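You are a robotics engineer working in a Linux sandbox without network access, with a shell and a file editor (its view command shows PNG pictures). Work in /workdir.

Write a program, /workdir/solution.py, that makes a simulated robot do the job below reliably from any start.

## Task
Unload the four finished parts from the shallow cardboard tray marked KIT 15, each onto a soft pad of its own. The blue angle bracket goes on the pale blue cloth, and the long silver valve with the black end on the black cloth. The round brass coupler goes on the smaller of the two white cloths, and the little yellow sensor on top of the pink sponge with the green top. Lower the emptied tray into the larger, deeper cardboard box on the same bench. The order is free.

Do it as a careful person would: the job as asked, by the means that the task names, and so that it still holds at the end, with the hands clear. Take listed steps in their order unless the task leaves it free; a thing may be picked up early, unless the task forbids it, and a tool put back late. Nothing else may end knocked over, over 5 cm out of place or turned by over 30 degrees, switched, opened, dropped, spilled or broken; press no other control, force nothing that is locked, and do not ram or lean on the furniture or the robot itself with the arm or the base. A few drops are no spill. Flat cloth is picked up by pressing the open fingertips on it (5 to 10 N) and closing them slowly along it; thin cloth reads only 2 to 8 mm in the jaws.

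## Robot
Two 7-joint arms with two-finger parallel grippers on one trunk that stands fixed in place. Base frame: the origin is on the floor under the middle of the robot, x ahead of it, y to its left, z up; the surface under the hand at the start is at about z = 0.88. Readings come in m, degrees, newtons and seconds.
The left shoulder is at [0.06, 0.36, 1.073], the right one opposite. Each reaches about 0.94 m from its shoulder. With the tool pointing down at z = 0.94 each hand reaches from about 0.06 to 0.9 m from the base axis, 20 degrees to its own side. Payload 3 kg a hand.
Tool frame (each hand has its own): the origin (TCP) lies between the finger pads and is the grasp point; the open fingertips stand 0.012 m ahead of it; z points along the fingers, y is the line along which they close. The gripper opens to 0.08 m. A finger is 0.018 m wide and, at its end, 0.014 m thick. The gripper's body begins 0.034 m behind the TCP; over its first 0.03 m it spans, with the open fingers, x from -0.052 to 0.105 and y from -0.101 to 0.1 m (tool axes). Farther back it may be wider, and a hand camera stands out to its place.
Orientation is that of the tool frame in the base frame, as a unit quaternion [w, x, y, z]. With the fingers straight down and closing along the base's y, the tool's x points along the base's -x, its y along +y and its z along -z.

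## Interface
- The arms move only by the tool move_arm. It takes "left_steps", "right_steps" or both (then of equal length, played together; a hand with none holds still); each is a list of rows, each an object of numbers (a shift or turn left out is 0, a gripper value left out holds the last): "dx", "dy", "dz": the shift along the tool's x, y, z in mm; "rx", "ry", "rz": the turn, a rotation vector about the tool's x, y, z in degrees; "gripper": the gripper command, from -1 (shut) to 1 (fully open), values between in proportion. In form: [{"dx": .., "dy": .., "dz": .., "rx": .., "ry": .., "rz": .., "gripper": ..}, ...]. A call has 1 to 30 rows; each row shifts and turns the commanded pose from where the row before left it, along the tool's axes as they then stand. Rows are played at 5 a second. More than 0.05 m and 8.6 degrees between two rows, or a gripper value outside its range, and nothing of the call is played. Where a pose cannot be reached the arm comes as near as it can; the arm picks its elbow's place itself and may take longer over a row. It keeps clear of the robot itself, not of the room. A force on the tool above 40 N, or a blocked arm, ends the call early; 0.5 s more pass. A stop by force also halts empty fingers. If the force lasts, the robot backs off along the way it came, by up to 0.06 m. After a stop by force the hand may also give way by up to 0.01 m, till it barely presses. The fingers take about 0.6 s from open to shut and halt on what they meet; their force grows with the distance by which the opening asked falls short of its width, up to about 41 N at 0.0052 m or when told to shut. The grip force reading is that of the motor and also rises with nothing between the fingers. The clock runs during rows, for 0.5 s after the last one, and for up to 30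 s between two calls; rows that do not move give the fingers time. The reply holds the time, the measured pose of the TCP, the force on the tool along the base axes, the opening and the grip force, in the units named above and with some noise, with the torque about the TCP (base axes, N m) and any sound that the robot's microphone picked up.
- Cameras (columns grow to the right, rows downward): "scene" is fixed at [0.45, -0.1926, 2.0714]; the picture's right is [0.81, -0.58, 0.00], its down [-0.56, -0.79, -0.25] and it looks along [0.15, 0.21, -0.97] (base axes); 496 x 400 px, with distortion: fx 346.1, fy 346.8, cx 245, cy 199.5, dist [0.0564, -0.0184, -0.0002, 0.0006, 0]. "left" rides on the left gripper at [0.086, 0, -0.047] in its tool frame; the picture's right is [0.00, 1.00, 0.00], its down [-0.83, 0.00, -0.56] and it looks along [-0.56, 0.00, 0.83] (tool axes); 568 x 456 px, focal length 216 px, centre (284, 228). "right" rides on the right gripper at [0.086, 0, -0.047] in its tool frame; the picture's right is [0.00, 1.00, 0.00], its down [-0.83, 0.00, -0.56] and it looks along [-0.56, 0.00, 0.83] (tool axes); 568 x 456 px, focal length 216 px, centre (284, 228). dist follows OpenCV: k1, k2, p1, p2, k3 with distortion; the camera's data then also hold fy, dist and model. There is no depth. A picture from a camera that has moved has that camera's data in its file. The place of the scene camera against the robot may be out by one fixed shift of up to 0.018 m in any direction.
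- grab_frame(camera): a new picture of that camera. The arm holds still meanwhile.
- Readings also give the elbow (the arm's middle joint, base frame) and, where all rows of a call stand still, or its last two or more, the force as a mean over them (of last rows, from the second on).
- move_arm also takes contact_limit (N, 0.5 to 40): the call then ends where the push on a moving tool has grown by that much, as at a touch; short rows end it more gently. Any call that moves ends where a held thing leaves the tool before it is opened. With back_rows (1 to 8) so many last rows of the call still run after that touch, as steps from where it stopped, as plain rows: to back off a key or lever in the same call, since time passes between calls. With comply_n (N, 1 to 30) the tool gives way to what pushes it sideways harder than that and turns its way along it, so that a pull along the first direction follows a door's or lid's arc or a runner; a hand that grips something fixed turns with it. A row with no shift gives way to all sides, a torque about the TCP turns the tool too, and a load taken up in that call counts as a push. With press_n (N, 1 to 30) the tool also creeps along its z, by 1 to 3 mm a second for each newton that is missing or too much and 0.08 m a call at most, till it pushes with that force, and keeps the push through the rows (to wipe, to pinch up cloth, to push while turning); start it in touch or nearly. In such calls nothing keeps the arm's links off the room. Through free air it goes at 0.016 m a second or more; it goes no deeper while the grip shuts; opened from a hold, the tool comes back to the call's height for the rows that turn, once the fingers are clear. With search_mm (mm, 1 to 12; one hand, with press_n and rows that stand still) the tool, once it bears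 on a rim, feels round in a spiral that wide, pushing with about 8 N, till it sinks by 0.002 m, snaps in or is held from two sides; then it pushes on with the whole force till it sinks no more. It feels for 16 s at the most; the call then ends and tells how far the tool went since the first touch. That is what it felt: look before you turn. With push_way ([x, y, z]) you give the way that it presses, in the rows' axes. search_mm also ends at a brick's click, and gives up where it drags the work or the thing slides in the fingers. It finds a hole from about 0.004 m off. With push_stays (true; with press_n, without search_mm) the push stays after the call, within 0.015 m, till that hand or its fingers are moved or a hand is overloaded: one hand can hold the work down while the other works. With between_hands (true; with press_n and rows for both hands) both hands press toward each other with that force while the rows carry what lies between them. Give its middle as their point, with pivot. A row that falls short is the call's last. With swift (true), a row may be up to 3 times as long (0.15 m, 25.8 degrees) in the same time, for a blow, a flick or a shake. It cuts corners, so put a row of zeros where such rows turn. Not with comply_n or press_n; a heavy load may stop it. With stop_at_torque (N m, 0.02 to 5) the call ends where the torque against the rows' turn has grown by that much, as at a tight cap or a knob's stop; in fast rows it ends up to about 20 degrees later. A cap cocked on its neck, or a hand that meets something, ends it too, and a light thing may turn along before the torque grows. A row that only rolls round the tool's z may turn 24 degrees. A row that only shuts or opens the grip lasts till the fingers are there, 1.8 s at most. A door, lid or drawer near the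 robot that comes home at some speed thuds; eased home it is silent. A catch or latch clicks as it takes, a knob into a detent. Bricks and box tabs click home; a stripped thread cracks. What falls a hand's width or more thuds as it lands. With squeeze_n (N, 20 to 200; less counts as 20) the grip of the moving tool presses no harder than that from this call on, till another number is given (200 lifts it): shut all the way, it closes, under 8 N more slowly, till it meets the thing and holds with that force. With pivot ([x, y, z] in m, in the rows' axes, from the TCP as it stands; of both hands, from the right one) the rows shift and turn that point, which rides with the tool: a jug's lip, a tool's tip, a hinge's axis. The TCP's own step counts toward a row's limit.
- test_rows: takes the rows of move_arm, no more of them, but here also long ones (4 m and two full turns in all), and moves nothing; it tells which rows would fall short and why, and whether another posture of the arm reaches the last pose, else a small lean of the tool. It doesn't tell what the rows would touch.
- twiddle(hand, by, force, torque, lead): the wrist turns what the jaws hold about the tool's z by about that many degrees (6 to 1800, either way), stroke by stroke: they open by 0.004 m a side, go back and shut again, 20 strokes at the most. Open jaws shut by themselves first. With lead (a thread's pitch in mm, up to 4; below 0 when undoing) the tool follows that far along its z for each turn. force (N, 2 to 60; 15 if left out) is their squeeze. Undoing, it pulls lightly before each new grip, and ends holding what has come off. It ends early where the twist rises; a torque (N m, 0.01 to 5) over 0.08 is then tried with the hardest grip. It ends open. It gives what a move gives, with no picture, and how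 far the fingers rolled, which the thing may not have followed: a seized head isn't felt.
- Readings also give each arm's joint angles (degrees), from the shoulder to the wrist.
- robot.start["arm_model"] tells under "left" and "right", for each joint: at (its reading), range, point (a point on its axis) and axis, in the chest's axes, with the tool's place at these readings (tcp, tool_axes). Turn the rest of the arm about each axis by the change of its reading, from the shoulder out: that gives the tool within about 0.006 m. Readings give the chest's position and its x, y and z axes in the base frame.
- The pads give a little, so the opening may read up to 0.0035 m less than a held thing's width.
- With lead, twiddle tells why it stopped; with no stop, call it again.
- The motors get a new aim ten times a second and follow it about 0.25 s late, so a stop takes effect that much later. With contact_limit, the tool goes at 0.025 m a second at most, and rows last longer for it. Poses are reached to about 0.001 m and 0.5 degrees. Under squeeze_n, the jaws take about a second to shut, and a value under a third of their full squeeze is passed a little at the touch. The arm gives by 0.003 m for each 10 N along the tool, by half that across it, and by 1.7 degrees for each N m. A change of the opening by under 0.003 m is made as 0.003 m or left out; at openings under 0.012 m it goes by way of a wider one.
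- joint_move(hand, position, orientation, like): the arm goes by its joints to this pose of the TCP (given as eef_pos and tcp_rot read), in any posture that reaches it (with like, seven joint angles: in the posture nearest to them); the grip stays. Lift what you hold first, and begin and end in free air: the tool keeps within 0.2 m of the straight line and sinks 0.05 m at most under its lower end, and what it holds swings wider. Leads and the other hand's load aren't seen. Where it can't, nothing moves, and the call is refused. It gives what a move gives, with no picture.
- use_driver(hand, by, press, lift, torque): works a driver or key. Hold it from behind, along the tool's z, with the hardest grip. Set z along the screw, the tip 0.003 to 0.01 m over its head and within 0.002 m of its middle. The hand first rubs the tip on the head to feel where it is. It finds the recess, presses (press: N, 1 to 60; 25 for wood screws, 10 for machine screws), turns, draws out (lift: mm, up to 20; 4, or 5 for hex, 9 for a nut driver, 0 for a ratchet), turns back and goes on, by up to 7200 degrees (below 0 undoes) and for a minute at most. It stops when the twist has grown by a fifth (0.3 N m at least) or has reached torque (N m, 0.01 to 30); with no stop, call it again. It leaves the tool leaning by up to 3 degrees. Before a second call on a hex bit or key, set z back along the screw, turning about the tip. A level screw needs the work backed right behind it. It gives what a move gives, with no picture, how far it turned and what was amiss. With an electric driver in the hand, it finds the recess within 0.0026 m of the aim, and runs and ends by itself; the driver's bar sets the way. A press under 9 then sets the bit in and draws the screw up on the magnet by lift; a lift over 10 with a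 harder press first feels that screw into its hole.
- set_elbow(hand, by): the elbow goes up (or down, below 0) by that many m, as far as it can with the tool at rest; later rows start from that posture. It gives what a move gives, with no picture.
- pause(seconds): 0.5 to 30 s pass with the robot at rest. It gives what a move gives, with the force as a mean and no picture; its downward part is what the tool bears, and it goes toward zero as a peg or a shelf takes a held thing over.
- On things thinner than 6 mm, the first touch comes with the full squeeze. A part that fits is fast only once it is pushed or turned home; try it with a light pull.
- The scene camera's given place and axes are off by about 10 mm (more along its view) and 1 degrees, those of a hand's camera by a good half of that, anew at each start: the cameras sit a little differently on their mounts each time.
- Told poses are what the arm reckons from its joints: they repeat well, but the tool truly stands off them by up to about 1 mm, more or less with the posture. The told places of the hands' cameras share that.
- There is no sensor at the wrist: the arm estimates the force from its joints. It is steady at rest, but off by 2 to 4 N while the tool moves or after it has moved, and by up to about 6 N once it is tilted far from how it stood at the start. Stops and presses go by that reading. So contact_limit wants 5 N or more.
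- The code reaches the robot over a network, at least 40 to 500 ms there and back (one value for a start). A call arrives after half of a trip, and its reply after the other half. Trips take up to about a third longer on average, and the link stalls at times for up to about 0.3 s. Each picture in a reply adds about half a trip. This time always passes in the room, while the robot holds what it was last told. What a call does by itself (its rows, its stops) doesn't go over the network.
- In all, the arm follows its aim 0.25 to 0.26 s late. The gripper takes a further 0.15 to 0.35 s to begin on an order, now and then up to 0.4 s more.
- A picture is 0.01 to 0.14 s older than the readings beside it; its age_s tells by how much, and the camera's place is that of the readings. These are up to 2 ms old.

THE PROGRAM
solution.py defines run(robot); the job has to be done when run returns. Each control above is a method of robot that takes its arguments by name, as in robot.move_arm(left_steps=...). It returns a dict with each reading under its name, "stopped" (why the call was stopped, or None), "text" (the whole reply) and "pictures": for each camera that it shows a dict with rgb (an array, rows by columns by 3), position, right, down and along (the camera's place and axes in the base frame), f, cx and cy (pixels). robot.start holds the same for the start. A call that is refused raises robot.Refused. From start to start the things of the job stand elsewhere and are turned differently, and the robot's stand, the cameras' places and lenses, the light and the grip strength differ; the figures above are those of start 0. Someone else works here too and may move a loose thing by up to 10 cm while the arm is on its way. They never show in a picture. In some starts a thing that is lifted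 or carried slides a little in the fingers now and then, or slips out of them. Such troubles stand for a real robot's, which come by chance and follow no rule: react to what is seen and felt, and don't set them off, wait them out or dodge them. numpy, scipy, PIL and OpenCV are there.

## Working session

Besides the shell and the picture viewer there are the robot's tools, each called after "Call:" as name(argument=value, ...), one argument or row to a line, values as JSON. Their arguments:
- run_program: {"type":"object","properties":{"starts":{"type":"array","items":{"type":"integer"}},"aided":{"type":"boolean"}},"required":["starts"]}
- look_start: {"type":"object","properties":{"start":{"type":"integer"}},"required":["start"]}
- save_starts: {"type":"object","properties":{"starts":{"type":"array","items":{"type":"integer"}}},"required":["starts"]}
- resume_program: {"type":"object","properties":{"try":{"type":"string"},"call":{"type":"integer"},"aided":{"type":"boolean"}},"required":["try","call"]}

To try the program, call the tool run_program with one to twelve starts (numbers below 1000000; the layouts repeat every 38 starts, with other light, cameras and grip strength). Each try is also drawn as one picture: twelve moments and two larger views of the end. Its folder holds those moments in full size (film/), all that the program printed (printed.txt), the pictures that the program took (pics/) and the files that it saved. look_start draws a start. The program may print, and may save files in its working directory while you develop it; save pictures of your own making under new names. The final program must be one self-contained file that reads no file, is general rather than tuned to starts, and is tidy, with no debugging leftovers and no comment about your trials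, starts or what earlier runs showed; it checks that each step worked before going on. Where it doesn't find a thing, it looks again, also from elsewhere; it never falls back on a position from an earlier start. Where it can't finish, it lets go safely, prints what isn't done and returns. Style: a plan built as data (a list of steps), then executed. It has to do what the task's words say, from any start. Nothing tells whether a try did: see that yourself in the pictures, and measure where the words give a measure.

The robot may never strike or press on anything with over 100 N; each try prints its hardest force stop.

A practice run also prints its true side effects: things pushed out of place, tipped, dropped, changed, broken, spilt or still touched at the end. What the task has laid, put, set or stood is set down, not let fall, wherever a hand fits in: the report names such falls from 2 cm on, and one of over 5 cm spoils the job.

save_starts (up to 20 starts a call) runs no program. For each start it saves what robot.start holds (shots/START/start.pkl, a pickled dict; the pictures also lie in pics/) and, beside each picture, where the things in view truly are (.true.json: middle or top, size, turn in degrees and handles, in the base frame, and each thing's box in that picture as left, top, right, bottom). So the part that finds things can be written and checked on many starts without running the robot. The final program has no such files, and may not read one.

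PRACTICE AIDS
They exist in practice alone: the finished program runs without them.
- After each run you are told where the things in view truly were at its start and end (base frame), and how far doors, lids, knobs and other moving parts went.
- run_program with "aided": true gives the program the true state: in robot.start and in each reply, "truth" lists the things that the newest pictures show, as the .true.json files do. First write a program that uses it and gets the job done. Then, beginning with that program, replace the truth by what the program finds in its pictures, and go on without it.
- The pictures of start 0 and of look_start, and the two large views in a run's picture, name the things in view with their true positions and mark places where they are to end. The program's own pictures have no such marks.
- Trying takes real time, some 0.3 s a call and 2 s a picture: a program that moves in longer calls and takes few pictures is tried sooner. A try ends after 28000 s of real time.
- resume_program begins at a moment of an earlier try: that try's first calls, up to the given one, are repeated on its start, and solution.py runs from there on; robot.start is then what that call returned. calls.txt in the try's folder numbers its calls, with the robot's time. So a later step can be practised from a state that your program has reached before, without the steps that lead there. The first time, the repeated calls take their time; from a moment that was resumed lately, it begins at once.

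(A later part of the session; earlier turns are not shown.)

```bash
cd /workdir; cat dev/p0.py dev/p2.py
```

```text
"""Unload the kit tray onto the soft pads, then lower the tray into the shipping box.

The hand cameras are calibrated on the fingertips, and every thing is located by fitting its shape to
the pictures. Grips, set-downs and routes are chosen with a model of the arms and of what was seen.
Lengths are in metres, angles in radians unless named otherwise, poses are 4 x 4 matrices.
"""
from collections import Counter, namedtuple
from itertools import product

import cv2
import numpy as np
from scipy.optimize import least_squares
from scipy.sparse.csgraph import dijkstra
from scipy.spatial.distance import cdist
from scipy.spatial.transform import Rotation

# ---------------------------------------------------------------------------------------- geometry

X, Y, Z = np.eye(3)
RANDOM = np.random.default_rng(0)


def turn(axis, angle):
    """Rotation matrices about one axis, for an angle or an array of angles."""
    x, y, z = axis
    cross = np.array([[0, -z, y], [z, 0, -x], [-y, x, 0]], float)
    angle = np.asarray(angle, float)[..., None, None]
    return np.eye(3) + np.sin(angle) * cross + (1 - np.cos(angle)) * (cross @ cross)


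def frame(rotation=np.eye(3), position=(0, 0, 0)):
    rotation, position = np.asarray(rotation, float), np.asarray(position, float)
    pose = np.zeros(np.broadcast_shapes(rotation.shape[:-2], position.shape[:-1]) + (4, 4))
    pose[..., :3, :3], pose[..., :3, 3], pose[..., 3, 3] = rotation, position, 1
    return pose


def twist(values):
    """The pose given by a shift and a rotation vector."""
    return frame(Rotation.from_rotvec(values[3:]).as_matrix(), values[:3])


def apply(pose, points):
    return points @ np.swapaxes(pose[..., :3, :3], -1, -2) + pose[..., None, :3, 3]


def moved(pose, shift):
    return frame(position=shift) @ pose


def raised(pose, height):
    return moved(pose, (0, 0, height))


def unit(vectors):
    return vectors / np.maximum(np.linalg.norm(vectors, axis=-1, keepdims=True), 1e-9)


def heading(pose):
    return np.arctan2(pose[1, 0], pose[0, 0])


def shortfall(value, wanted):
    """A cost that grows from 0 to 1 as the value falls from what is wanted to nothing."""
    return (np.maximum(wanted - value, 0) / wanted) ** 2


def gap(pose, other):
    """How far two poses lie apart, as a distance and an angle."""
    between = np.linalg.inv(pose) @ other
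    return np.linalg.norm(between[:3, 3]), Rotation.from_matrix(between[:3, :3]).magnitude()


# ------------------------------------------------------------------------------------------ shapes

class Solid:
    """A box, or a round prism standing in that box, of one material. Extents are given in mm."""

    def __init__(self, material, x, y, z, sides=4):
        self.material = material
        low, high = np.array([x, y, z], float).T / 1000
        self.centre, self.half = (low + high) / 2, (high - low) / 2
        angles = (np.arange(sides) + 0.5) * 2 * np.pi / sides
        ring = np.c_[np.cos(angles), np.sin(angles), 0 * angles] * (np.sqrt(2) if sides == 4 else 1)
        self.corners = self.centre + np.r_[ring - Z, ring + Z] * self.half

    def edges(self):
        """Points along the edges: place, direction, and the normals of the two faces that meet there."""
        foot, top = np.split(self.corners, 2)
        walls = unit(np.cross(np.roll(foot, -1, 0) - foot, Z))
        lines = []
        for i in range(len(foot)):
            after = (i + 1) % len(foot)
            lines += [(foot[i], foot[after], walls[i], -Z), (top[i], top[after], walls[i], Z),
                      (foot[i], top[i], walls[i], walls[i - 1])]
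        spacing = max(0.004, self.half.max() / 8)
        rows = []
        for start, end, one, other in lines:
            count = int(np.linalg.norm(end - start) / spacing + 0.5)
            rows += [(start + (end - start) * (k + 1) / (count + 1), unit(end - start), one, other)
                     for k in range(count)]
        return np.array(rows)


class Shape:
    """What a thing looks like (solids), what it blocks (blocks) and the ways it can lie (rests)."""

    def __init__(self, solids, blocks=None, rests=(np.eye(3),), period=360):
        self.solids, self.blocks, self.rests, self.period = solids, blocks or solids, rests, period
        self.edges = [solid.edges() for solid in solids]
        self.corners = np.concatenate([solid.corners for solid in solids])
        self.edge_points = np.concatenate([self.corners] + [edges[::2, 0] for edges in self.edges])
        self.low, self.high = self.corners.min(0), self.corners.max(0)
        self.middle = (self.low + self.high) / 2
        self.radius = np.linalg.norm(self.high - self.low) / 2

    def lying(self, rotation, x, y, floor):
        """The pose, with this rotation, that has the middle over (x, y) and rests on the floor."""
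        middle, lowest = rotation @ self.middle, (rotation[..., 2, :] @ self.corners.T).min(-1)
        return frame(rotation, np.stack([x - middle[..., 0], y - middle[..., 1], floor - lowest], -1))


def slab(material, length, width, height, period=180):
    return Shape([Solid(material, (-length / 2, length / 2), (-width / 2, width / 2), (0, height))], period=period)


def carton(length, width, height, wall=4):
    x, y = length / 2, width / 2
    sheets = [((-x, x), (-y, y), (0, wall)),
              ((-x, x), (-y, wall - y), (0, height)), ((-x, x), (y - wall, y), (0, height)),
              ((-x, wall - x), (-y, y), (0, height)), ((x - wall, x), (-y, y), (0, height))]
    return Shape([Solid('card', (-x, x), (-y, y), (0, height))], [Solid('card', *s) for s in sheets], period=180)


UPRIGHT, ON_SIDE, ON_OTHER_SIDE, ON_BACK = (turn(X, a * np.pi / 2) for a in (0, 1, -1, 2))
ON_END, ON_OTHER_END = turn(Y, -np.pi / 2), turn(Y, np.pi / 2)

SHAPES = {
    'bracket': Shape([Solid('blue', (-30, 30), (-25, 25), (0, 5)), Solid('blue', (-30, 30), (20, 25), (0, 45))],
                     rests=(UPRIGHT, ON_OTHER_SIDE, ON_END, ON_OTHER_END, turn(X, np.radians(138)))),
    'valve': Shape([Solid('silver', (-52, 18), (-14, 14), (0, 29)), Solid('black', (18, 52), (-15, 15), (0, 38)),
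                    Solid('amber', (26, 46), (-10, 10), (38, 52))]
                   + [Solid('amber', (x - 5.5, x + 5.5), (-5.5, 5.5), (29, 33), 6) for x in (-38, -17, 4)],
                   [Solid('silver', (-52, 18), (-15, 15), (0, 33)), Solid('black', (18, 52), (-15, 15), (0, 40)),
                    Solid('plug', (25, 46), (-11, 11), (40, 53))],
                   rests=(UPRIGHT, ON_SIDE, ON_OTHER_SIDE)),
    'coupler': Shape([Solid('brass', (-12.5, 12.5), (-12.5, 12.5), (0, 19), 10),
                      Solid('silver', (-13.5, 13.5), (-13.5, 13.5), (19, 41), 10),
                      Solid('steel', (-14, 14), (-14, 14), (41, 42), 10),
                      Solid('amber', (-6.8, 6.8), (-6.8, 6.8), (41.7, 42), 18)],
                     [Solid('body', (-12, 12), (-12, 12), (0, 42))], rests=(UPRIGHT, ON_SIDE, ON_BACK)),
    'sensor': Shape([Solid('yellow', (-27, 13), (-13, 13), (0, 22)), Solid('silver', (13, 27), (-5, 5), (6, 16))],
                    rests=(UPRIGHT, ON_SIDE, ON_OTHER_SIDE, ON_BACK, ON_END)),
    'tray': carton(240, 180, 45),
    'box': carton(300, 240, 90),
    'blue cloth': slab('pale', 220, 220, 1, 90),
    'black cloth': slab('black', 220, 220, 1, 90),
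    'large white cloth': slab('white', 220, 220, 1, 90),
    'small white cloth': slab('rag', 157, 157, 2, 90),
    'sponge': Shape([Solid('green', (-45, 45), (-30, 30), (24, 32)), Solid('pink', (-44, 44), (-29, 29), (0, 25))],
                    period=180),
    # The ink mixer is bolted to the bench, so it also tells where the rail, the shelf and the press behind it are.
    'mixer': Shape([Solid('olive', (-130, 130), (-130, 130), (0, 100)),
                    Solid('olive', (118, 130), (-126, 126), (100, 255)),
                    Solid('olive', (130, 155), (-130, 130), (0, 4))],
                   [Solid('body', (-130, 130), (-131, 131), (0, 257)),
                    Solid('handle', (-170, -130), (-110, 110), (30, 220)),
                    Solid('flange', (130, 155), (-130, 130), (0, 8)),
                    Solid('tubs', (-330, -100), (-500, -180), (0, 125)),
                    Solid('rail', (320, 360), (-900, 1150), (0, 70)),
                    Solid('post', (322, 355), (1115, 1150), (70, 700)),
                    Solid('post', (322, 355), (-70, -35), (70, 700)),
                    Solid('shelf', (80, 360), (-900, 1150), (700, 1000)),
                    Solid('press', (620, 900), (-900, 0), (0, 520))]),
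}
BENCH, SHEET = 0.88, 0.004
BETWEEN_ARMS = np.array([0.52, 0, BENCH])


# ------------------------------------------------------------------------------------------ vision

ANY = 9
# Each material as soft ranges (zero, full, full, zero) of its brightness against the bench's, of the
# strength and hue (degrees) of its log colour ratios, and of its cream tint.
MATERIALS = {
    'card': dict(strength=(0.1, 0.38, 0.8, 1.1), hue=(36, 48, 65, 72)),
    'blue': dict(strength=(0.15, 0.55, ANY, 10), hue=(195, 210, 255, 270)),
    'yellow': dict(strength=(0.45, 0.9, ANY, 10), hue=(58, 66, 86, 96)),
    'brass': dict(strength=(0.3, 0.8, ANY, 10), hue=(42, 52, 76, 86)),
    'amber': dict(strength=(0.08, 0.45, ANY, 10), hue=(38, 50, 80, 95)),
    'olive': dict(strength=(0.12, 0.6, ANY, 10), hue=(64, 71, 95, 110)),
    'green': dict(strength=(0.1, 0.45, ANY, 10), hue=(115, 132, 170, 190)),
    'pink': dict(strength=(0.1, 0.3, ANY, 10), hue=(300, 320, 370, 390)),
    'pale': dict(strength=(0.02, 0.11, 0.2, 0.35), hue=(180, 205, 255, 280), light=(0.6, 0.9, ANY, 10)),
    'silver': dict(strength=(-2, -1, 0.08, 0.42), light=(0.35, 0.75, ANY, 10)),
    'steel': dict(strength=(-2, -1, 0.12, 0.42), light=(0.15, 0.4, ANY, 10)),
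    'black': dict(strength=(-2, -1, 0.3, 0.9), light=(-2, -1, 0.3, 0.75)),
    'white': dict(strength=(-2, -1, 0.08, 0.14), cream=(-0.15, 0.4, ANY, 10)),
    'pad': dict(light=(-2, -1, 0.1, 0.9)),
}
MATERIALS['rag'] = MATERIALS['white']
# How closely an outline can be told, in metres; a rag is only roughly square.
GRAIN = dict.fromkeys(MATERIALS, 0.001) | {'rag': 0.0025}
NOMINAL_MOUNT = frame(np.array([[0, -0.8269, -0.5623], [1, 0, 0], [0, -0.5623, 0.8269]]), (0.086, 0, -0.047))
PAD_FACE = dict(x=0.0088, inner=0.0015, outer=0.0091, rear=-0.0065, tip=0.0093)

FEATURE_WEIGHTS = np.float32([1, 1.5, 1.5])
EDGE_SIDE = np.array([[1, 2, 3, 3, 3, 2, 0, 0, 0, 0, 0, 0, 0]], np.float32) / 14

Marks = namedtuple('Marks', 'points normals targets found quality')
Sighting = namedtuple('Sighting', 'pose match seen')


def colour_features(rgb):
    """Log brightness and the log ratios red : green and green : blue."""
    sharp, soft = (np.log(cv2.GaussianBlur(rgb.astype(np.float32), (0, 0), blur) + 4) for blur in (0.6, 1.1))
    return np.dstack([sharp.max(2), soft[..., 0] - soft[..., 1], soft[..., 1] - soft[..., 2]])


def edge_directions(features):
    """The direction of the change at each pixel, as a vector of twice its angle that fades where there is only grain."""
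    dx, dy = (cv2.Sobel(features, -1, *order, scale=1 / 8) * FEATURE_WEIGHTS for order in ((1, 0), (0, 1)))
    tensor = np.dstack([term.sum(2) for term in (dx * dx - dy * dy, 2 * dx * dy, dx * dx + dy * dy)])
    tensor = cv2.GaussianBlur(tensor, (0, 0), 0.9)
    return tensor[..., :2] / (tensor[..., 2:] + 0.012 ** 2)


def sample(image, pixels):
    flat = pixels.reshape(-1, pixels.shape[-2], 2).astype(np.float32)
    return cv2.remap(image, flat, None, cv2.INTER_LINEAR).reshape(pixels.shape[:-1] + image.shape[2:])


class Camera:
    """What is learnt about one hand camera: how it sits on its mount, and what grey looks like to it."""

    def __init__(self):
        self.offset = np.zeros(6)
        self.grey = np.zeros(3, np.float32)

    def balance(self, views):
        pixels = np.concatenate([view.features[:280:4, ::4].reshape(-1, 3) for view in views])
        pixels = pixels[pixels[:, 0] > np.percentile(pixels[:, 0], 35)]
        for width in (0.25, 0.15, 0.08):
            self.grey = np.median(pixels[np.hypot(*(pixels - self.grey)[:, 1:].T) < width], 0)


class View:
    """One picture of a hand camera."""

    def __init__(self, picture, camera, opening):
        self.camera, self.opening = camera, opening
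        self.told = frame(np.array([picture[k] for k in ('right', 'down', 'along')]).T, picture['position'])
        self.focal, self.centre = picture['f'], np.array([picture['cx'], picture['cy']])
        self.features = colour_features(picture['rgb'])
        self.directions = edge_directions(self.features)
        self.maps, self.mask = {}, None

    def pose(self, offset=None):
        return self.told @ twist(self.camera.offset if offset is None else offset)

    def tool(self):
        return self.told @ np.linalg.inv(NOMINAL_MOUNT)

    def project(self, points, offset=None):
        """Pixels of base-frame points; those behind the camera land far outside the picture."""
        pose = self.pose(offset)
        local = (points - pose[:3, 3]) @ pose[:3, :3]
        return local[..., :2] / np.maximum(local[..., 2:], 1e-4) * self.focal + self.centre

    def likeness(self, material):
        """How much each pixel looks like the material, from 0 to 1."""
        if material not in self.maps:
            light, red, yellow = np.moveaxis(self.features - self.camera.grey, 2, 0)
            values = dict(light=np.exp(light), strength=np.hypot(red, yellow), cream=light + 4 * (yellow - red),
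                          hue=(np.degrees(np.arctan2(yellow, red)) - 30) % 360 + 30)
            grades = [np.interp(values[k], span, (0, 1, 1, 0)) for k, span in MATERIALS[material].items()]
            self.maps[material] = np.prod(grades, 0).astype(np.float32)
        return self.maps[material]

    def unobstructed(self):
        """1 where the picture shows the room, 0 where it shows the hand."""
        if self.mask is None:
            self.mask = np.ones(self.features.shape[:2], np.float32)
            for solid in hand_outline(self.opening):
                pixels = self.project(apply(self.tool(), solid.corners)).clip(-3000, 3000)
                cv2.fillConvexPoly(self.mask, cv2.convexHull(pixels.astype(np.int32)), 0)
            self.mask = cv2.erode(self.mask, np.ones((7, 7)), borderValue=0)
        return self.mask

    def blank_out(self, shape, pose):
        """Count a thing that the hand holds as part of the hand."""
        camera, (height, width) = self.pose(), self.unobstructed().shape
        columns, rows = np.meshgrid(np.arange(1.5, width, 4), np.arange(1.5, height, 4))
        rays = np.c_[(np.c_[columns.ravel(), rows.ravel()] - self.centre) / self.focal, np.ones(rows.size)]
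        free = np.min([crossings(camera[:3, 3], apply(camera, rays), pose, block) for block in shape.blocks], 0) > 1
        self.mask *= cv2.resize(cv2.erode(np.float32(free).reshape(rows.shape), np.ones((5, 5))), (width, height))

    def trace(self, material, points, directions, outward, reach):
< truncated lines 299-312 >
...ge in (self.likeness(material), self.features)])
        inside, outside = (cv2.filter2D(profile, -1, kernel)[:, 6:-6] for kernel in (EDGE_SIDE, EDGE_SIDE[:, ::-1]))
        change, steps = inside - outside, steps[6:-6]
        contrast = np.maximum(np.linalg.norm(change[..., 1:] * FEATURE_WEIGHTS, axis=2) - 0.04, 0)
        drops = np.maximum(change[..., 0], 0.7 * inside[..., 0] * contrast / (contrast + 0.2))
        best = (drops * (1 - 0.3 * np.abs(steps) / reach)).argmax(1)
        rows, inner = np.arange(len(best)), best.clip(1, len(steps) - 2)
        before, peak, after = (drops[rows, inner + k] for k in (-1, 0, 1))
        offsets = steps[inner] + 0.25 * ((after - before) / np.maximum(2 * peak - before - after, 1e-6)).clip(-2, 2)
        found = (peak > 0.17) & (best == inner)
        targets = pixels + (offsets * found)[:, None] * zoom * normals
        doubled = np.c_[normals[:, 0] ** 2 - normals[:, 1] ** 2, 2 * normals.prod(1)]
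        parallel = (sample(self.directions, targets) * doubled).sum(1)
        filled = np.minimum(2 * inside[:, len(steps) // 2, 0], 1)
        quality = (found + parallel * filled) / 2 * np.exp(-(offsets * found / 3) ** 2)
        return Marks(points, normals / zoom, targets, found, quality)


def hand_outline(opening):
    """The fingers and the body of a hand as its own camera sees them, in the tool frame."""
    half = opening * 500
    solids = [Solid('hand', (-20, 22), (-100, 100), (-42, -34))]
    for sign in (-1, 1):
        for inner, outer, z in ((-2, 15, (-10, 11)), (6, 21, (-20, -8)), (8, 27, (-34, -18))):
            solids.append(Solid('hand', (-11, 11), sorted((sign * (half + inner), sign * (half + outer))), z))
    return solids


def crossings(eye, points, pose, solid):
    """Where the sight lines enter a slightly shrunk solid, as a share of the way to the points (inf: nowhere)."""
    start = (eye - pose[:3, 3]) @ pose[:3, :3] - solid.centre
    way = (points - eye) @ pose[:3, :3] + 1e-12
    half = np.maximum(solid.half - 0.001, 0.0003)
    near, far = (-np.sign(way) * half - start) / way, (np.sign(way) * half - start) / way
    return np.where((near.max(1) < far.min(1)) & (far.min(1) > 0), near.max(1), np.inf)


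def outline_marks(view, shape, pose, others, reach):
    """Trace the part of a thing's outline that this view can show. Also gives the size of the whole outline."""
    eye, marks, total = view.pose()[:3, 3], [], 0
    for solid, edges in zip(shape.solids, shape.edges):
        points = apply(pose, edges[:, 0])
        directions, one, other = (edges[:, k] @ pose[:3, :3].T for k in (1, 2, 3))
        facing, sight = (((eye - points) * one).sum(1) > 0) != (((eye - points) * other).sum(1) > 0), unit(eye - points)
        keep = facing & (np.abs((sight * directions).sum(1)) < 0.9)
        total += keep.sum()
        keep &= sample(view.unobstructed(), view.project(points).clip(-9, 2000)) > 0.99
        if not keep.any():
            continue
        for place, block in [(pose, s) for s in shape.solids if s is not solid] + others:
            entry = crossings(eye, points, place, block)
            keep &= entry == np.inf if block.material == solid.material != 'card' else entry > 0.99
        if keep.any():
            marks.append(view.trace(solid.material, points[keep], directions[keep], (one + other)[keep], reach))
    return (Marks(*map(np.concatenate, zip(*marks))) if marks else None), total


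def misfit(view, marks, move=np.eye(4), offset=None):
    """Distances in the picture between the moved outline and the edges that were found."""
    pixels = view.project(apply(move, marks.points[marks.found]), offset)
    return ((pixels - marks.targets[marks.found]) * marks.normals[marks.found]).sum(1)


def shifted(shape, pose, values):
    """The move by a shift and a rotation vector about the middle of a thing."""
    middle = frame(position=apply(pose, shape.middle[None])[0])
    return middle @ twist(values) @ np.linalg.inv(middle)


ON_PLANE, IN_SPACE = np.eye(6)[[0, 1, 5]], np.eye(6)


def fit(views, shape, pose, others=(), reaches=(9, 5, 3), freedoms=ON_PLANE):
    """Move a thing from a first guess till its outline lies on the edges in the pictures."""
    scale = np.repeat([0.01, 0.01 / shape.radius], 3)
    for reach in reaches:
        traced = [(view, outline_marks(view, shape, pose, list(others), reach)[0]) for view in views]
        traced = [(view, marks) for view, marks in traced if marks is not None]
        if sum(marks.found.sum() for _, marks in traced) < 8:
            break

        def errors(values):
            move = shifted(shape, pose, values @ freedoms * scale)
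            return np.concatenate([misfit(view, marks, move) for view, marks in traced] + [values])

        values = least_squares(errors, np.zeros(len(freedoms)), loss='cauchy', f_scale=reach / 3, max_nfev=8).x
        pose = shifted(shape, pose, values @ freedoms * scale) @ pose
    return judge(views, shape, pose, others)


def judge(views, shape, pose, others=()):
    """The share of the outline in view that lies on edges, and how much of the outline the best view shows."""
    hits = shown = seen = 0
    for view in views:
        marks, total = outline_marks(view, shape, pose, list(others), 4)
        if marks is not None:
            hits += marks.quality.sum()
            shown += len(marks.found)
            seen = max(seen, len(marks.found) / total)
    return Sighting(pose, hits / (shown + 4), seen)


def guess_mixer(views):
    """The mixer's likeliest pose, square to the robot and to one side: where its walls part olive from the rest."""
    pairs = [((140, y, 4), (173, y, 0)) for y in (-90, -30, 30, 90)]
    for side, k in product((-1, 1), range(4)):
        pairs += [((60 * k - 90, 130 * side, 15), (60 * k - 90, 148 * side, 0)),
                  ((-112, 130 * side, 20 + 20 * k), (-148, 130 * side, 20 + 20 * k)),
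                  ((112, 130 * side, 30 + 20 * k), (148, 130 * side, 30 + 20 * k)),
                  ((130, 112 * side, 120 + 35 * k), (130, 148 * side, 120 + 35 * k))]
    x, y = np.mgrid[0.2:1.1:0.012, -1:1:0.012].reshape(2, -1)
    poses = frame(turn(Z, np.pi * (y > 0)), np.c_[x, y, np.full_like(x, BENCH)])
    score = 0
    for view in views:
        inner, outer = (view.project(apply(poses, points / 1000)).clip(-9, 2000) for points in np.swapaxes(pairs, 0, 1))
        shown = sample(view.unobstructed(), inner) * sample(view.unobstructed(), outer)
        score += (shown * (sample(view.likeness('olive'), inner) - sample(view.likeness('olive'), outer))).sum(1)
    return poses[score.argmax()], score.max()


def guesses(views, shape, rest, area, floor, count, taken=()):
    """Likely poses of a thing in an area (x from, x to, y from, y to) and off the taken places, by its plan view."""
    cell = np.clip(shape.radius / 14, 0.0025, 0.01)
    rim = int(shape.radius * 1.2 / cell) + 4
    xs, ys = (np.arange(low - rim * cell, high + rim * cell, cell) for low, high in np.reshape(area, (2, 2)))
    base = shape.lying(rest, 0, 0, floor)
    layers = []
    for solid in shape.solids:
        corners = apply(base, solid.corners)
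        height = 0.85 * corners[:, 2].max() + 0.15 * corners[:, 2].min()
        grid = np.stack(np.broadcast_arrays(xs[None], ys[:, None], height), -1)
        total = weight = 0
        for view in views:
            pixels = view.project(grid).clip(-9, 2000)
            shown = sample(view.unobstructed(), pixels)
            total, weight = total + shown * (sample(view.likeness(solid.material), pixels) - 0.3), weight + shown
        layers.append((corners, total / np.maximum(weight, 1)))
    yaws = np.radians(np.arange(0, shape.period, 15))
    scores = np.zeros((len(yaws), len(ys), len(xs)), np.float32)
    for score, yaw in zip(scores, yaws):
        for corners, layer in layers:
            inside = np.zeros((2 * rim + 1,) * 2, np.float32)
            plan = (corners @ turn(Z, yaw).T)[:, :2] / cell + rim
            cv2.fillConvexPoly(inside, cv2.convexHull(np.round(plan).astype(np.int32)), 1)
            ring = cv2.dilate(inside, np.ones((7, 7))) - inside
            score += cv2.filter2D(layer, -1, inside / inside.sum() - 0.8 * ring / ring.sum())
    scores, xs, ys = scores[:, rim:-rim, rim:-rim], xs[rim:-rim], ys[rim:-rim]
    spots = np.stack(np.broadcast_arrays(xs[None], ys[:, None], BENCH), -1)
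    for pose, other in taken:
        local = np.abs(apply(np.linalg.inv(pose), spots) - other.middle)[..., :2]
        scores[:, (local < (other.high - other.middle)[:2] + 0.6 * (shape.high - shape.middle)[:2].min()).all(-1)] = 0
    poses = []
    for _ in range(count):
        k, row, column = np.unravel_index(scores.argmax(), scores.shape)
        if scores[k, row, column] < 0.12:
            break
        poses.append(shape.lying(turn(Z, yaws[k]) @ rest, xs[column], ys[row], floor))
        like = np.arange(k - 2, k + 3) % len(yaws)
        scores[like, max(row - 6, 0):row + 7, max(column - 6, 0):column + 7] = 0
    return poses


def edge_support(view, shape, poses, blur):
    """For many poses of a thing at once, how well its edges follow those in the picture that touch its materials."""
    own = cv2.dilate(np.max([view.likeness(solid.material) for solid in shape.solids], 0), np.ones((3, 3)))
    blur = np.clip(blur * view.focal / np.linalg.norm(poses[0, :3, 3] - view.told[:3, 3]), 1, 12)
    field = blur * cv2.GaussianBlur(view.directions * (own * view.unobstructed())[..., None], (0, 0), blur)
    edges = np.concatenate(shape.edges)
    edges = edges[::len(edges) // 40]
    pixels, ahead = (view.project(apply(poses, edges[:, 0] + step * edges[:, 1])) for step in (0, 0.001))
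    x, y = np.moveaxis(unit(ahead - pixels), -1, 0)
    return (sample(field, pixels.clip(-9, 2000)) * np.stack([y * y - x * x, -2 * x * y], -1)).sum(-1).mean(-1)


def leaning_guesses(views, shape, near, count, size=12000):
    """Likely poses of a thing that fell near a point and may lean on something, by a random search that narrows."""
    tilts = Rotation.from_rotvec(RANDOM.uniform(-0.8, 0.8, (size, 3)) * (1, 1, 0)).as_matrix()
    rotations = tilts @ turn(Z, RANDOM.uniform(0, 2 * np.pi, size)) @ RANDOM.choice(shape.rests, size)
    places = (near + RANDOM.uniform(-1, 1, (size, 3)) * (0.06 + shape.radius / 2)) * (1, 1, 0)
    places[::5, 2] = RANDOM.uniform(0, 0.09, size // 5)
    for spread in (0.2, 0.15, 0.11, 0.08, 0.05, 0.03):
        poses = shape.lying(rotations, *(places + BENCH * Z).T)
        order = np.argsort(-sum(edge_support(view, shape, poses, 0.4 * spread * shape.radius) for view in views))
        parents = np.repeat(order[:200], 20)
        noise = RANDOM.normal(0, 0.6 * spread, (len(parents), 6))
        rotations = Rotation.from_rotvec(noise[:, 3:]).as_matrix() @ rotations[parents]
        places = places[parents] + noise[:, :3] * shape.radius * (0.6, 0.6, 0.2)
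        places[:, 2] = places[:, 2].clip(0, None)
    found = []
    for pose in poses[order[:400]]:
        corners = apply(pose, shape.corners)
        if all(cdist(corners, apply(other, shape.corners)).min(1).max() > 0.2 * shape.radius for other in found):
            found.append(pose)
    return found[:count]


def lamp_contrast(view, pose):
    """How clearly the view shows a pale spot on the face where the sensor, lying so, has its lamp."""
    x, y = np.mgrid[-0.021:-0.011:0.001, -0.005:0.0051:0.001].reshape(2, -1)
    ring = 0.005 * np.r_[[np.zeros(3)], turn(Z, np.radians(range(0, 360, 45))) @ X]
    pixels = view.project(apply(pose, np.c_[x, y, np.full_like(x, 0.022)][:, None] + ring))
    yellow = sample(view.features, pixels.clip(-9, 2000))[..., 2]
    return (yellow[:, 1:].min(1) - yellow[:, 0]).max()


def pad_edges(opening):
    """The tip and outer edges of the black face of both finger pads: points, directions, outward."""
    face, rows = PAD_FACE, []
    for sign, share in product((-1, 1), np.linspace(0.2, 0.8, 5)):
        y = sign * (opening / 2 + face['inner'] + share * (face['outer'] - face['inner']))
        z = face['rear'] + share * (face['tip'] - face['rear'])
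        rows += [((face['x'], y, face['tip']), Y, Z), ((face['x'], sign * (opening / 2 + face['outer']), z), Z, sign * Y)]
    return np.swapaxes(np.array(rows), 0, 1)


def pad_marks(view, reach):
    points, directions, outward = pad_edges(view.opening)
    tool = view.tool()
    return view.trace('pad', apply(tool, points), directions @ tool[:3, :3].T, outward @ tool[:3, :3].T, reach)


def align_on_pads(camera, views):
    """A first estimate of the camera's shift on its mount, from where its pictures show the finger pads."""
    dark = cv2.GaussianBlur(np.mean([view.likeness('pad') for view in views], 0), (0, 0), 1.5)
    points, _, outward = pad_edges(views[0].opening)
    probes = np.concatenate([points + depth * outward for depth in (0.0015, -0.0015, -0.006)])
    probes, weights = apply(np.linalg.inv(NOMINAL_MOUNT), probes), np.repeat([-1, 1, 0.5], len(points))
    steps = np.arange(-0.024, 0.0241, 0.001)
    shifts = np.stack(np.meshgrid(steps, steps, 0, indexing='ij'), -1).reshape(-1, 3)
    best = []
    for depth in np.arange(-0.04, 0.0401, 0.002):
        local = probes - (shifts + depth * Z)[:, None]
        score = sample(dark, local[..., :2] / local[..., 2:] * views[0].focal + views[0].centre) @ weights
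        best.append((score.max(), *shifts[score.argmax(), :2], depth))
    camera.offset = np.r_[max(best)[1:], 0, 0, 0]


def calibrate(cameras, views, things, blocks):
    """Refine the cameras' offsets and the things' poses together, on the pads and on the things' outlines."""
    names = list(things)
    for reach in (5, 3, 3):
        pads = [(view, pad_marks(view, reach)) for view in views]
        traced = [(view, name, outline_marks(view, SHAPES[name], things[name], blocks(name), reach)[0])
                  for view in views for name in names]

        def unpack(values):
            offsets = dict(zip(cameras, values[:6 * len(cameras)].reshape(-1, 6) * 0.008))
            moves = values[6 * len(cameras):].reshape(-1, 3) * (0.01, 0.01, 0.1) @ ON_PLANE
            return offsets, {name: shifted(SHAPES[name], things[name], move) for name, move in zip(names, moves)}

        def errors(values):
            offsets, moves = unpack(values)
            return np.concatenate([misfit(view, marks, offset=offsets[view.camera]) for view, marks in pads]
                                  + [misfit(view, marks, moves[name], offsets[view.camera])
                                     for view, name, marks in traced if marks is not None] + [values])

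        start = np.r_[np.concatenate([camera.offset for camera in cameras]) / 0.008, np.zeros(3 * len(names))]
        offsets, moves = unpack(least_squares(errors, start, loss='cauchy', f_scale=reach / 3, max_nfev=10).x)
        for camera in cameras:
            camera.offset = offsets[camera]
        things.update({name: moves[name] @ things[name] for name in names})
    for view in views:
        view.mask = None
```

```bash
cd /workdir; cat dev/p3.py; cat dev/p5.py
```

```text
# -------------------------------------------------------------------------------------------- arms

DOWN = np.diag([-1.0, 1.0, -1.0])
FULL_OPENING, WRIST, REACH = 0.08, 0.207, 0.81
SWIVELS = np.radians([0, -30, 30])
HAND_HULL = np.array([(0, -0.06, -0.06), (0, 0.06, -0.06), (0.06, 0, -0.06), (0, 0, -0.02)])


class Trouble(Exception):
    """A step did not go as intended."""


def hand_spheres(opening):
    """Spheres (x, y, z, radius) that cover a hand, in its tool frame."""
    rows = []
    for sign, x in product((-1, 1), (-0.008, 0, 0.008)):
        rows += [(x, sign * (opening / 2 + y), 0.011, 0.001) for y in (0.002, 0.006, 0.01)]
        for z in np.linspace(0.011, -0.034, 10):
            rows.append((x, sign * (opening / 2 + np.interp(z, (-0.026, -0.006), (0.025, 0.0135))), z, 0.001))
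    rows += [(x, y, -0.046, 0.012) for x in (-0.009, 0.009) for y in np.linspace(-0.09, 0.09, 16)]
    rows += [(0, y, z, 0.031) for y in np.linspace(-0.075, 0.075, 5) for z in (-0.07, -0.095)]
    rows += [(-0.036, y, z, 0.018) for y in (-0.008, 0.008) for z in (-0.062, -0.08)]
    rows += [(0.087, 0, -0.058, 0.024), (0.052, 0, -0.072, 0.014)]
    rows += [(x, y, -0.13, 0.03) for x in (-0.012, 0.012) for y in (-0.06, 0.06)]
    return np.array(rows)


def jaw_spheres(opening):
    """Spheres that fill the gap between the fingertips."""
    return np.array([(x, y, 0.009, 0.002) for x in (-0.007, 0.007) for y in np.linspace(-0.5, 0.5, 14) * opening])


class Arm:
    """One arm: its kinematics, its latest readings and its basic moves."""

    def __init__(self, robot, side):
        self.robot, self.side, self.camera = robot, side, Camera()
        self.outward, self.hold = (1 if side == 'left' else -1), None
        model = robot.start['arm_model'][side]
        chest = frame(np.array(robot.start['chest axes']).T, robot.start['chest position'])
        self.points = apply(chest, np.array(model['point']))
        self.axes = unit(np.array(model['axis']) @ chest[:3, :3].T)
        self.zero = np.radians(model['at'])
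        self.low, self.high = np.radians(model['range']).T
        self.tool = chest @ frame(Rotation.from_matrix(np.array(model['tool_axes']).T).as_matrix(), model['tcp'])
        self.shoulder, bend, elbow, wrist = self.points[[1, 2, 3, 5]]
        across = -self.outward * self.axes[5]
        spheres = ([(1, self.shoulder + k * (bend - self.shoulder), 0.07) for k in (0, 0.35, 0.7)]
                   + [(2, elbow + k * self.axes[3], 0.072) for k in (-0.06, 0, 0.06)]
                   + [(4, elbow + k * (wrist - elbow), 0.06) for k in (0.15, 0.3, 0.45)]
                   + [(4, elbow + k * (wrist - elbow) + 0.075 * across, 0.05) for k in (0.55, 0.7, 0.85, 1)]
                   + [(5, wrist + k * across, 0.055) for k in (0.025, -0.022)]
                   + [(5, self.tool[:3, 3] - k * self.tool[:3, 2], 0.048) for k in (0.125, 0.165, 0.205, 0.245)])
        self.owners, self.centres, self.radii = map(np.array, zip(*spheres))
        self.read(robot.start)

    def read(self, reply):
        w, x, y, z = reply[f'{self.side}_tcp_rot']
        self.pose = frame(Rotation.from_quat([x, y, z, w]).as_matrix(), reply[f'{self.side}_eef_pos'])
        self.joints = np.radians(reply[f'{self.side}_joint angles'])
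        self.opening = reply[f'{self.side}_opening']
        self.stopped = reply['stopped']

    def links(self, joints):
        pose, poses = np.eye(4), []
        for k, (axis, point) in enumerate(zip(self.axes, self.points)):
            rotation = turn(axis, joints[..., k] - self.zero[k])
            pose = pose @ frame(rotation, point - rotation @ point)
            poses.append(pose)
        return np.stack(poses, -3)

    def tool_at(self, joints):
        return self.links(joints)[..., 6, :, :] @ self.tool

    def bulk(self, joints):
        """The centres of the spheres that cover the arm, then points within the hand."""
        links = self.links(joints)
        owners = links[..., self.owners, :, :]
        centres = np.einsum('...ij,...j->...i', owners[..., :3, :3], self.centres) + owners[..., :3, 3]
        return np.concatenate([centres, apply(links[..., 6, :, :] @ self.tool, HAND_HULL)], -2)

    def first_guess(self, goals, swivels):
        """Elbow-up postures that face the goals, with the third joint at the given swivels."""
        joints = np.tile(np.radians([0, 20, 0, 90, 0, 75, 0]), (len(goals), 1))
        offset = goals[:, :3, 3] - self.shoulder
        joints[:, 0] = np.arctan2(offset[:, 1], offset[:, 0]) * self.axes[0, 2] - 0.6 * swivels
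        joints[:, 2] = swivels
        left = np.linalg.inv(self.tool_at(joints)) @ goals
        roll = np.arctan2(left[:, 1, 0] - left[:, 0, 1], left[:, 0, 0] + left[:, 1, 1])
        joints[:, 6] = roll * np.sign(self.axes[6] @ self.tool[:3, 2])
        return joints

    def solve(self, goals, joints, steps=14):
        """Postures for the goals, with the third joint kept as given; also which of them are usable."""
        joints, free = joints.copy(), [0, 1, 3, 4, 5, 6]
        middle = (self.low[6] + self.high[6]) / 2
        for _ in range(steps):
            links = self.links(joints)
            tool = links[:, 6] @ self.tool
            axes = np.einsum('nkij,kj->nki', links[..., :3, :3], self.axes)
            points = np.einsum('nkij,kj->nki', links[..., :3, :3], self.points) + links[..., :3, 3]
            jacobian = np.concatenate([np.cross(axes, tool[:, None, :3, 3] - points), 0.3 * axes], -1)[:, free]
            miss = np.c_[goals[:, :3, 3] - tool[:, :3, 3], 0.15 * np.cross(tool[:, :3, :3], goals[:, :3, :3], axis=1).sum(2)]
            step = np.linalg.solve(jacobian @ jacobian.transpose(0, 2, 1) + 5e-5 * np.eye(6), jacobian @ miss[..., None])[..., 0]
            joints[:, free] += step / np.maximum(1, np.abs(step).max(1, keepdims=True) / 0.5)
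        joints[:, 6] = (joints[:, 6] - middle + np.pi) % (2 * np.pi) + middle - np.pi
        inside = np.minimum(joints - self.low, self.high - joints).min(1) > np.radians(4)
        return joints, inside & (np.linalg.norm(miss, axis=1) < 0.001) & (joints[:, 3] > np.radians(37))

    def strain(self, joints):
        """A cost for postures that are nearly stretched, near a joint's stop or swivelled."""
        degrees = np.degrees(joints)
        room = np.degrees(np.minimum(joints - self.low, self.high - joints)).min(1)
        return (shortfall(degrees[:, 3] - 32, 25) + shortfall(room, 20) + shortfall(np.abs(degrees[:, 5]), 25)
                + 0.3 * (degrees[:, 2] / 30) ** 2)

    def rows_through(self, poses):
        """Rows that lead from the present pose through the given ones."""
        steps = np.linalg.inv(np.r_[self.pose[None], poses[:-1]]) @ poses
        values = np.c_[1000 * steps[:, :3, 3], np.degrees(Rotation.from_matrix(steps[:, :3, :3]).as_rotvec())]
        return [dict(zip(('dx', 'dy', 'dz', 'rx', 'ry', 'rz'), row)) for row in values.tolist()]

    def play(self, rows, **options):
        for first in range(0, len(rows), 30):
            self.read(self.robot.move_arm(**{f'{self.side}_steps': rows[first:first + 30]}, **options))
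            if self.stopped:
                break

    def line(self, goal, speed=0.08, **options):
        """Move straight to the goal. Tells whether the move ran to its end."""
        distance, angle = gap(self.pose, goal)
        shares = np.linspace(0, 1, int(max(distance / (speed / 5), np.degrees(angle) / 5)) + 2)[1:, None]
        spin = Rotation.from_matrix(goal[:3, :3] @ self.pose[:3, :3].T).as_rotvec()
        poses = frame(Rotation.from_rotvec(shares * spin).as_matrix() @ self.pose[:3, :3],
                      self.pose[:3, 3] + shares * (goal - self.pose)[:3, 3])
        self.play(self.rows_through(poses), **options)
        return not self.stopped and gap(self.pose, goal)[0] < 0.008

    def swing(self, joints):
        """Move by the joints to a posture; if that is refused, lead the tool along the same way."""
        goal = self.tool_at(joints)
        x, y, z, w = Rotation.from_matrix(goal[:3, :3]).as_quat().tolist()
        try:
            self.read(self.robot.joint_move(hand=self.side, position=goal[:3, 3].tolist(), orientation=[w, x, y, z],
                                            like=np.degrees(joints).tolist()))
        except self.robot.Refused:
            way = np.linspace(self.joints, joints, int(np.degrees(np.abs(joints - self.joints).sum()) / 2.5) + 2)
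            self.play(self.rows_through(self.tool_at(way[1:])))
        if self.stopped or gap(self.pose, goal)[0] > 0.01:
            raise Trouble(f'the {self.side} arm did not arrive: {self.stopped}')

    def set_fingers(self, opening, **options):
        self.play([{'gripper': float(np.clip(2 * opening / FULL_OPENING - 1, -1, 1))}], **options)

    def look(self):
        return View(self.robot.grab_frame(camera=self.side)['pictures'][self.side], self.camera, self.opening)


# ----------------------------------------------------------------------------------- what lies where

PARTS = ('bracket', 'valve', 'coupler', 'sensor')
# Each of these is looked for after the ones before it, which hide it or look like it.
SEARCH_ORDER = ('box', 'tray', 'blue cloth', 'black cloth', 'large white cloth', 'small white cloth', 'sponge') + PARTS
# Goals that are no things: any bare place within good reach, and the place that a thing was taken from.
ASIDE, BACK = 'bench', 'place it came from'
LOOK_ALIKES = {'tray': ('box',), 'box': ('tray',), 'small white cloth': ('large white cloth',)}
# How well an outline has to match, and how much of it has to show, to tell that a thing is still in its place,
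# that it is in a new place, and that there is no need to try other places.
STILL_THERE, ELSEWHERE, CERTAIN = Sighting(None, 0.36, 0.2), Sighting(None, 0.47, 0.35), Sighting(None, 0.64, 0.2)


def reaches_for(name):
    """How far, in pixels, the passes of a fit search for a thing's edges."""
    return (9, 5, 3) if name in PARTS else (14, 9, 5, 3)


class Bench:
    """The poses of the things, as last seen.

    A thing that has gone from there is doubtful until it is seen again, and fresh from then till the next move.
    One that slipped out of the fingers is fallen until it has been set down; it may lean on something."""

    def __init__(self):
        self.things, self.doubtful, self.fresh, self.fallen = {}, set(), set(), set()

    def knows(self, name):
        return name in self.things and name not in self.doubtful

    def without(self, *names):
        return {name: pose for name, pose in self.things.items() if name not in names}

    def blocks(self, name):
        """What may hide the named thing."""
        return [(pose, block) for other, pose in self.without(name, *self.doubtful).items()
                if 'cloth' not in other for block in SHAPES[other].blocks]

    def middle(self, name):
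        return apply(self.things[name], SHAPES[name].middle[None])[0]

    def covers(self, name, point, border=0):
        """Whether the point lies over the named thing, at least the border in from its edges."""
        if name not in self.things:
            return False
        return (np.abs(apply(np.linalg.inv(self.things[name]), point[None])[0]) < SHAPES[name].high - border)[:2].all()

    def settled(self, name, pose):
        """The pose brought to rest on what lies under it."""
        shape, floor = SHAPES[name], BENCH
        middle = apply(pose, shape.middle[None])[0]
        for support in ('box', 'tray', 'sponge') if name in PARTS else ('box',) if name == 'tray' else ():
            if self.covers(support, middle):
                floor = self.things[support][2, 3] + (SHAPES[support].high[2] if support == 'sponge' else SHEET)
        rest = nearest_rest(shape, pose)
        spin = pose[:3, :3] @ rest.T
        yaw = np.arctan2(spin[1, 0] - spin[0, 1], spin[0, 0] + spin[1, 1])
        return shape.lying(turn(Z, yaw) @ rest, *middle[:2], floor)

    def leans(self, name):
        distance, angle = gap(self.things[name], self.settled(name, self.things[name]))
        return distance > 0.02 or angle > 0.15

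    def candidates(self, name, views):
        """First guesses for a thing from the pictures, near where it was, in each way it can lie."""
        shape, anchor = SHAPES[name], name if name in self.things or name not in PARTS else 'tray'
        if anchor in self.things:
            area = self.middle(anchor)[:2, None] + (-0.26, 0.26)
        else:
            spots = bench_spots(self.things['mixer'], 0.03)
            area = np.c_[spots.min(0), spots.max(0)][:2]
        taken = [(self.things[other], SHAPES[other]) for other in ('mixer', *LOOK_ALIKES.get(name, ()))
                 if self.knows(other) and not (name in self.things and self.covers(other, self.middle(name)))]
        return [self.settled(name, pose) for rest in shape.rests for pose in guesses(views, shape, rest, area, BENCH, 3, taken)]

    def is_possible(self, name, pose):
        """Whether a pose is on the bench and, for a part, not within another part."""
        middle = apply(pose, SHAPES[name].middle[None])
        rivals = [other for other in PARTS if name in PARTS and other != name and self.knows(other)]
        return is_bare({other: self.things[other] for other in ('mixer', *rivals)}, middle, 0.003)[0]

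    def sightings(self, name, views):
        """Fits of a thing in new places, each with a handicap that favours plain ways to lie."""
        shape, others, guessed = SHAPES[name], self.blocks(name), self.candidates(name, views)
        leaning = leaning_guesses(views, shape, self.middle(name), 4) if name in self.fallen and len(views) > 1 else []
        for guess in guessed + [self.settled(name, pose) for pose in leaning]:
            yield fit(views, shape, guess, others, reaches_for(name)), 0.06 * (guess[2, 2] < 0.9)
        for guess in leaning:
            yield fit(views, shape, guess, others, freedoms=IN_SPACE), 0.14

    def locate(self, name, views):
        """Find a thing in the views. Tells whether it was seen."""
        bar = ELSEWHERE.match + (0 if name in PARTS else 0.24 if name in self.fallen else 0.1)
        options, certain = [], False
        if name in self.things:
            sighting = fit(views, SHAPES[name], self.things[name], self.blocks(name), reaches_for(name))
            stayed = gap(self.things[name], sighting.pose)[0] < 0.012 and self.knows(name)
            if sighting.seen > STILL_THERE.seen and sighting.match > (STILL_THERE.match if stayed else bar):
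                options, certain = [(sighting.match + 0.1 * stayed, sighting.pose)], stayed and sighting.match > CERTAIN.match
        if not certain:
            options += [(sighting.match - handicap, sighting.pose) for sighting, handicap in self.sightings(name, views)
                        if sighting.seen > ELSEWHERE.seen and sighting.match > bar and self.is_possible(name, sighting.pose)]
        if options:
            self.things[name] = max(options, key=lambda option: option[0])[1]
            self.doubtful.discard(name)
            self.fresh.add(name)
        return bool(options)

    def update(self, view, wanted=(), held=None):
        """Bring up to date the things that the view shows well, and the wanted ones if it shows them at all."""
        eye = view.pose()[:3, 3]
        for name in SEARCH_ORDER:
            if name in self.things and name != held and name not in self.fallen & self.doubtful:
                offset = eye - self.middle(name)
                if name in wanted or np.linalg.norm(offset) < 0.3 + SHAPES[name].radius and unit(offset)[2] > 0.6:
                    seen = judge([view], SHAPES[name], self.things[name], self.blocks(name)).seen
                    if seen > (STILL_THERE.seen + 0.05 if name in wanted else 0.6) and not self.locate(name, [view]):
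                        self.doubtful.add(name)

    def holds(self, step):
        """Whether the step's thing is known to lie on, or in, its goal."""
        if not (self.knows(step.thing) and self.knows(step.goal)) or self.leans(step.thing):
            return False
        border = 0.085 if step.thing == 'tray' else 0.3 * SHAPES[step.goal].high[:2].min()
        return self.covers(step.goal, self.middle(step.thing), border)

    def landings(self, hold, goal):
        """Poses in which a held thing may be set down at a goal, each with a cost."""
        if goal == ASIDE:
            return landings_aside(hold, self.things)
        if goal == BACK:
            return [(hold.origin, 0)] + [(pose, cost + 5) for pose, cost in landings_aside(hold, self.things)]
        if goal == 'box':
            return landings_in_box(hold, self.things[goal])
        return landings_on_pad(hold, goal, self.things[goal])

    def cargo(self):
        return [name for name in PARTS if name in self.things and self.covers('tray', self.middle(name))]
```

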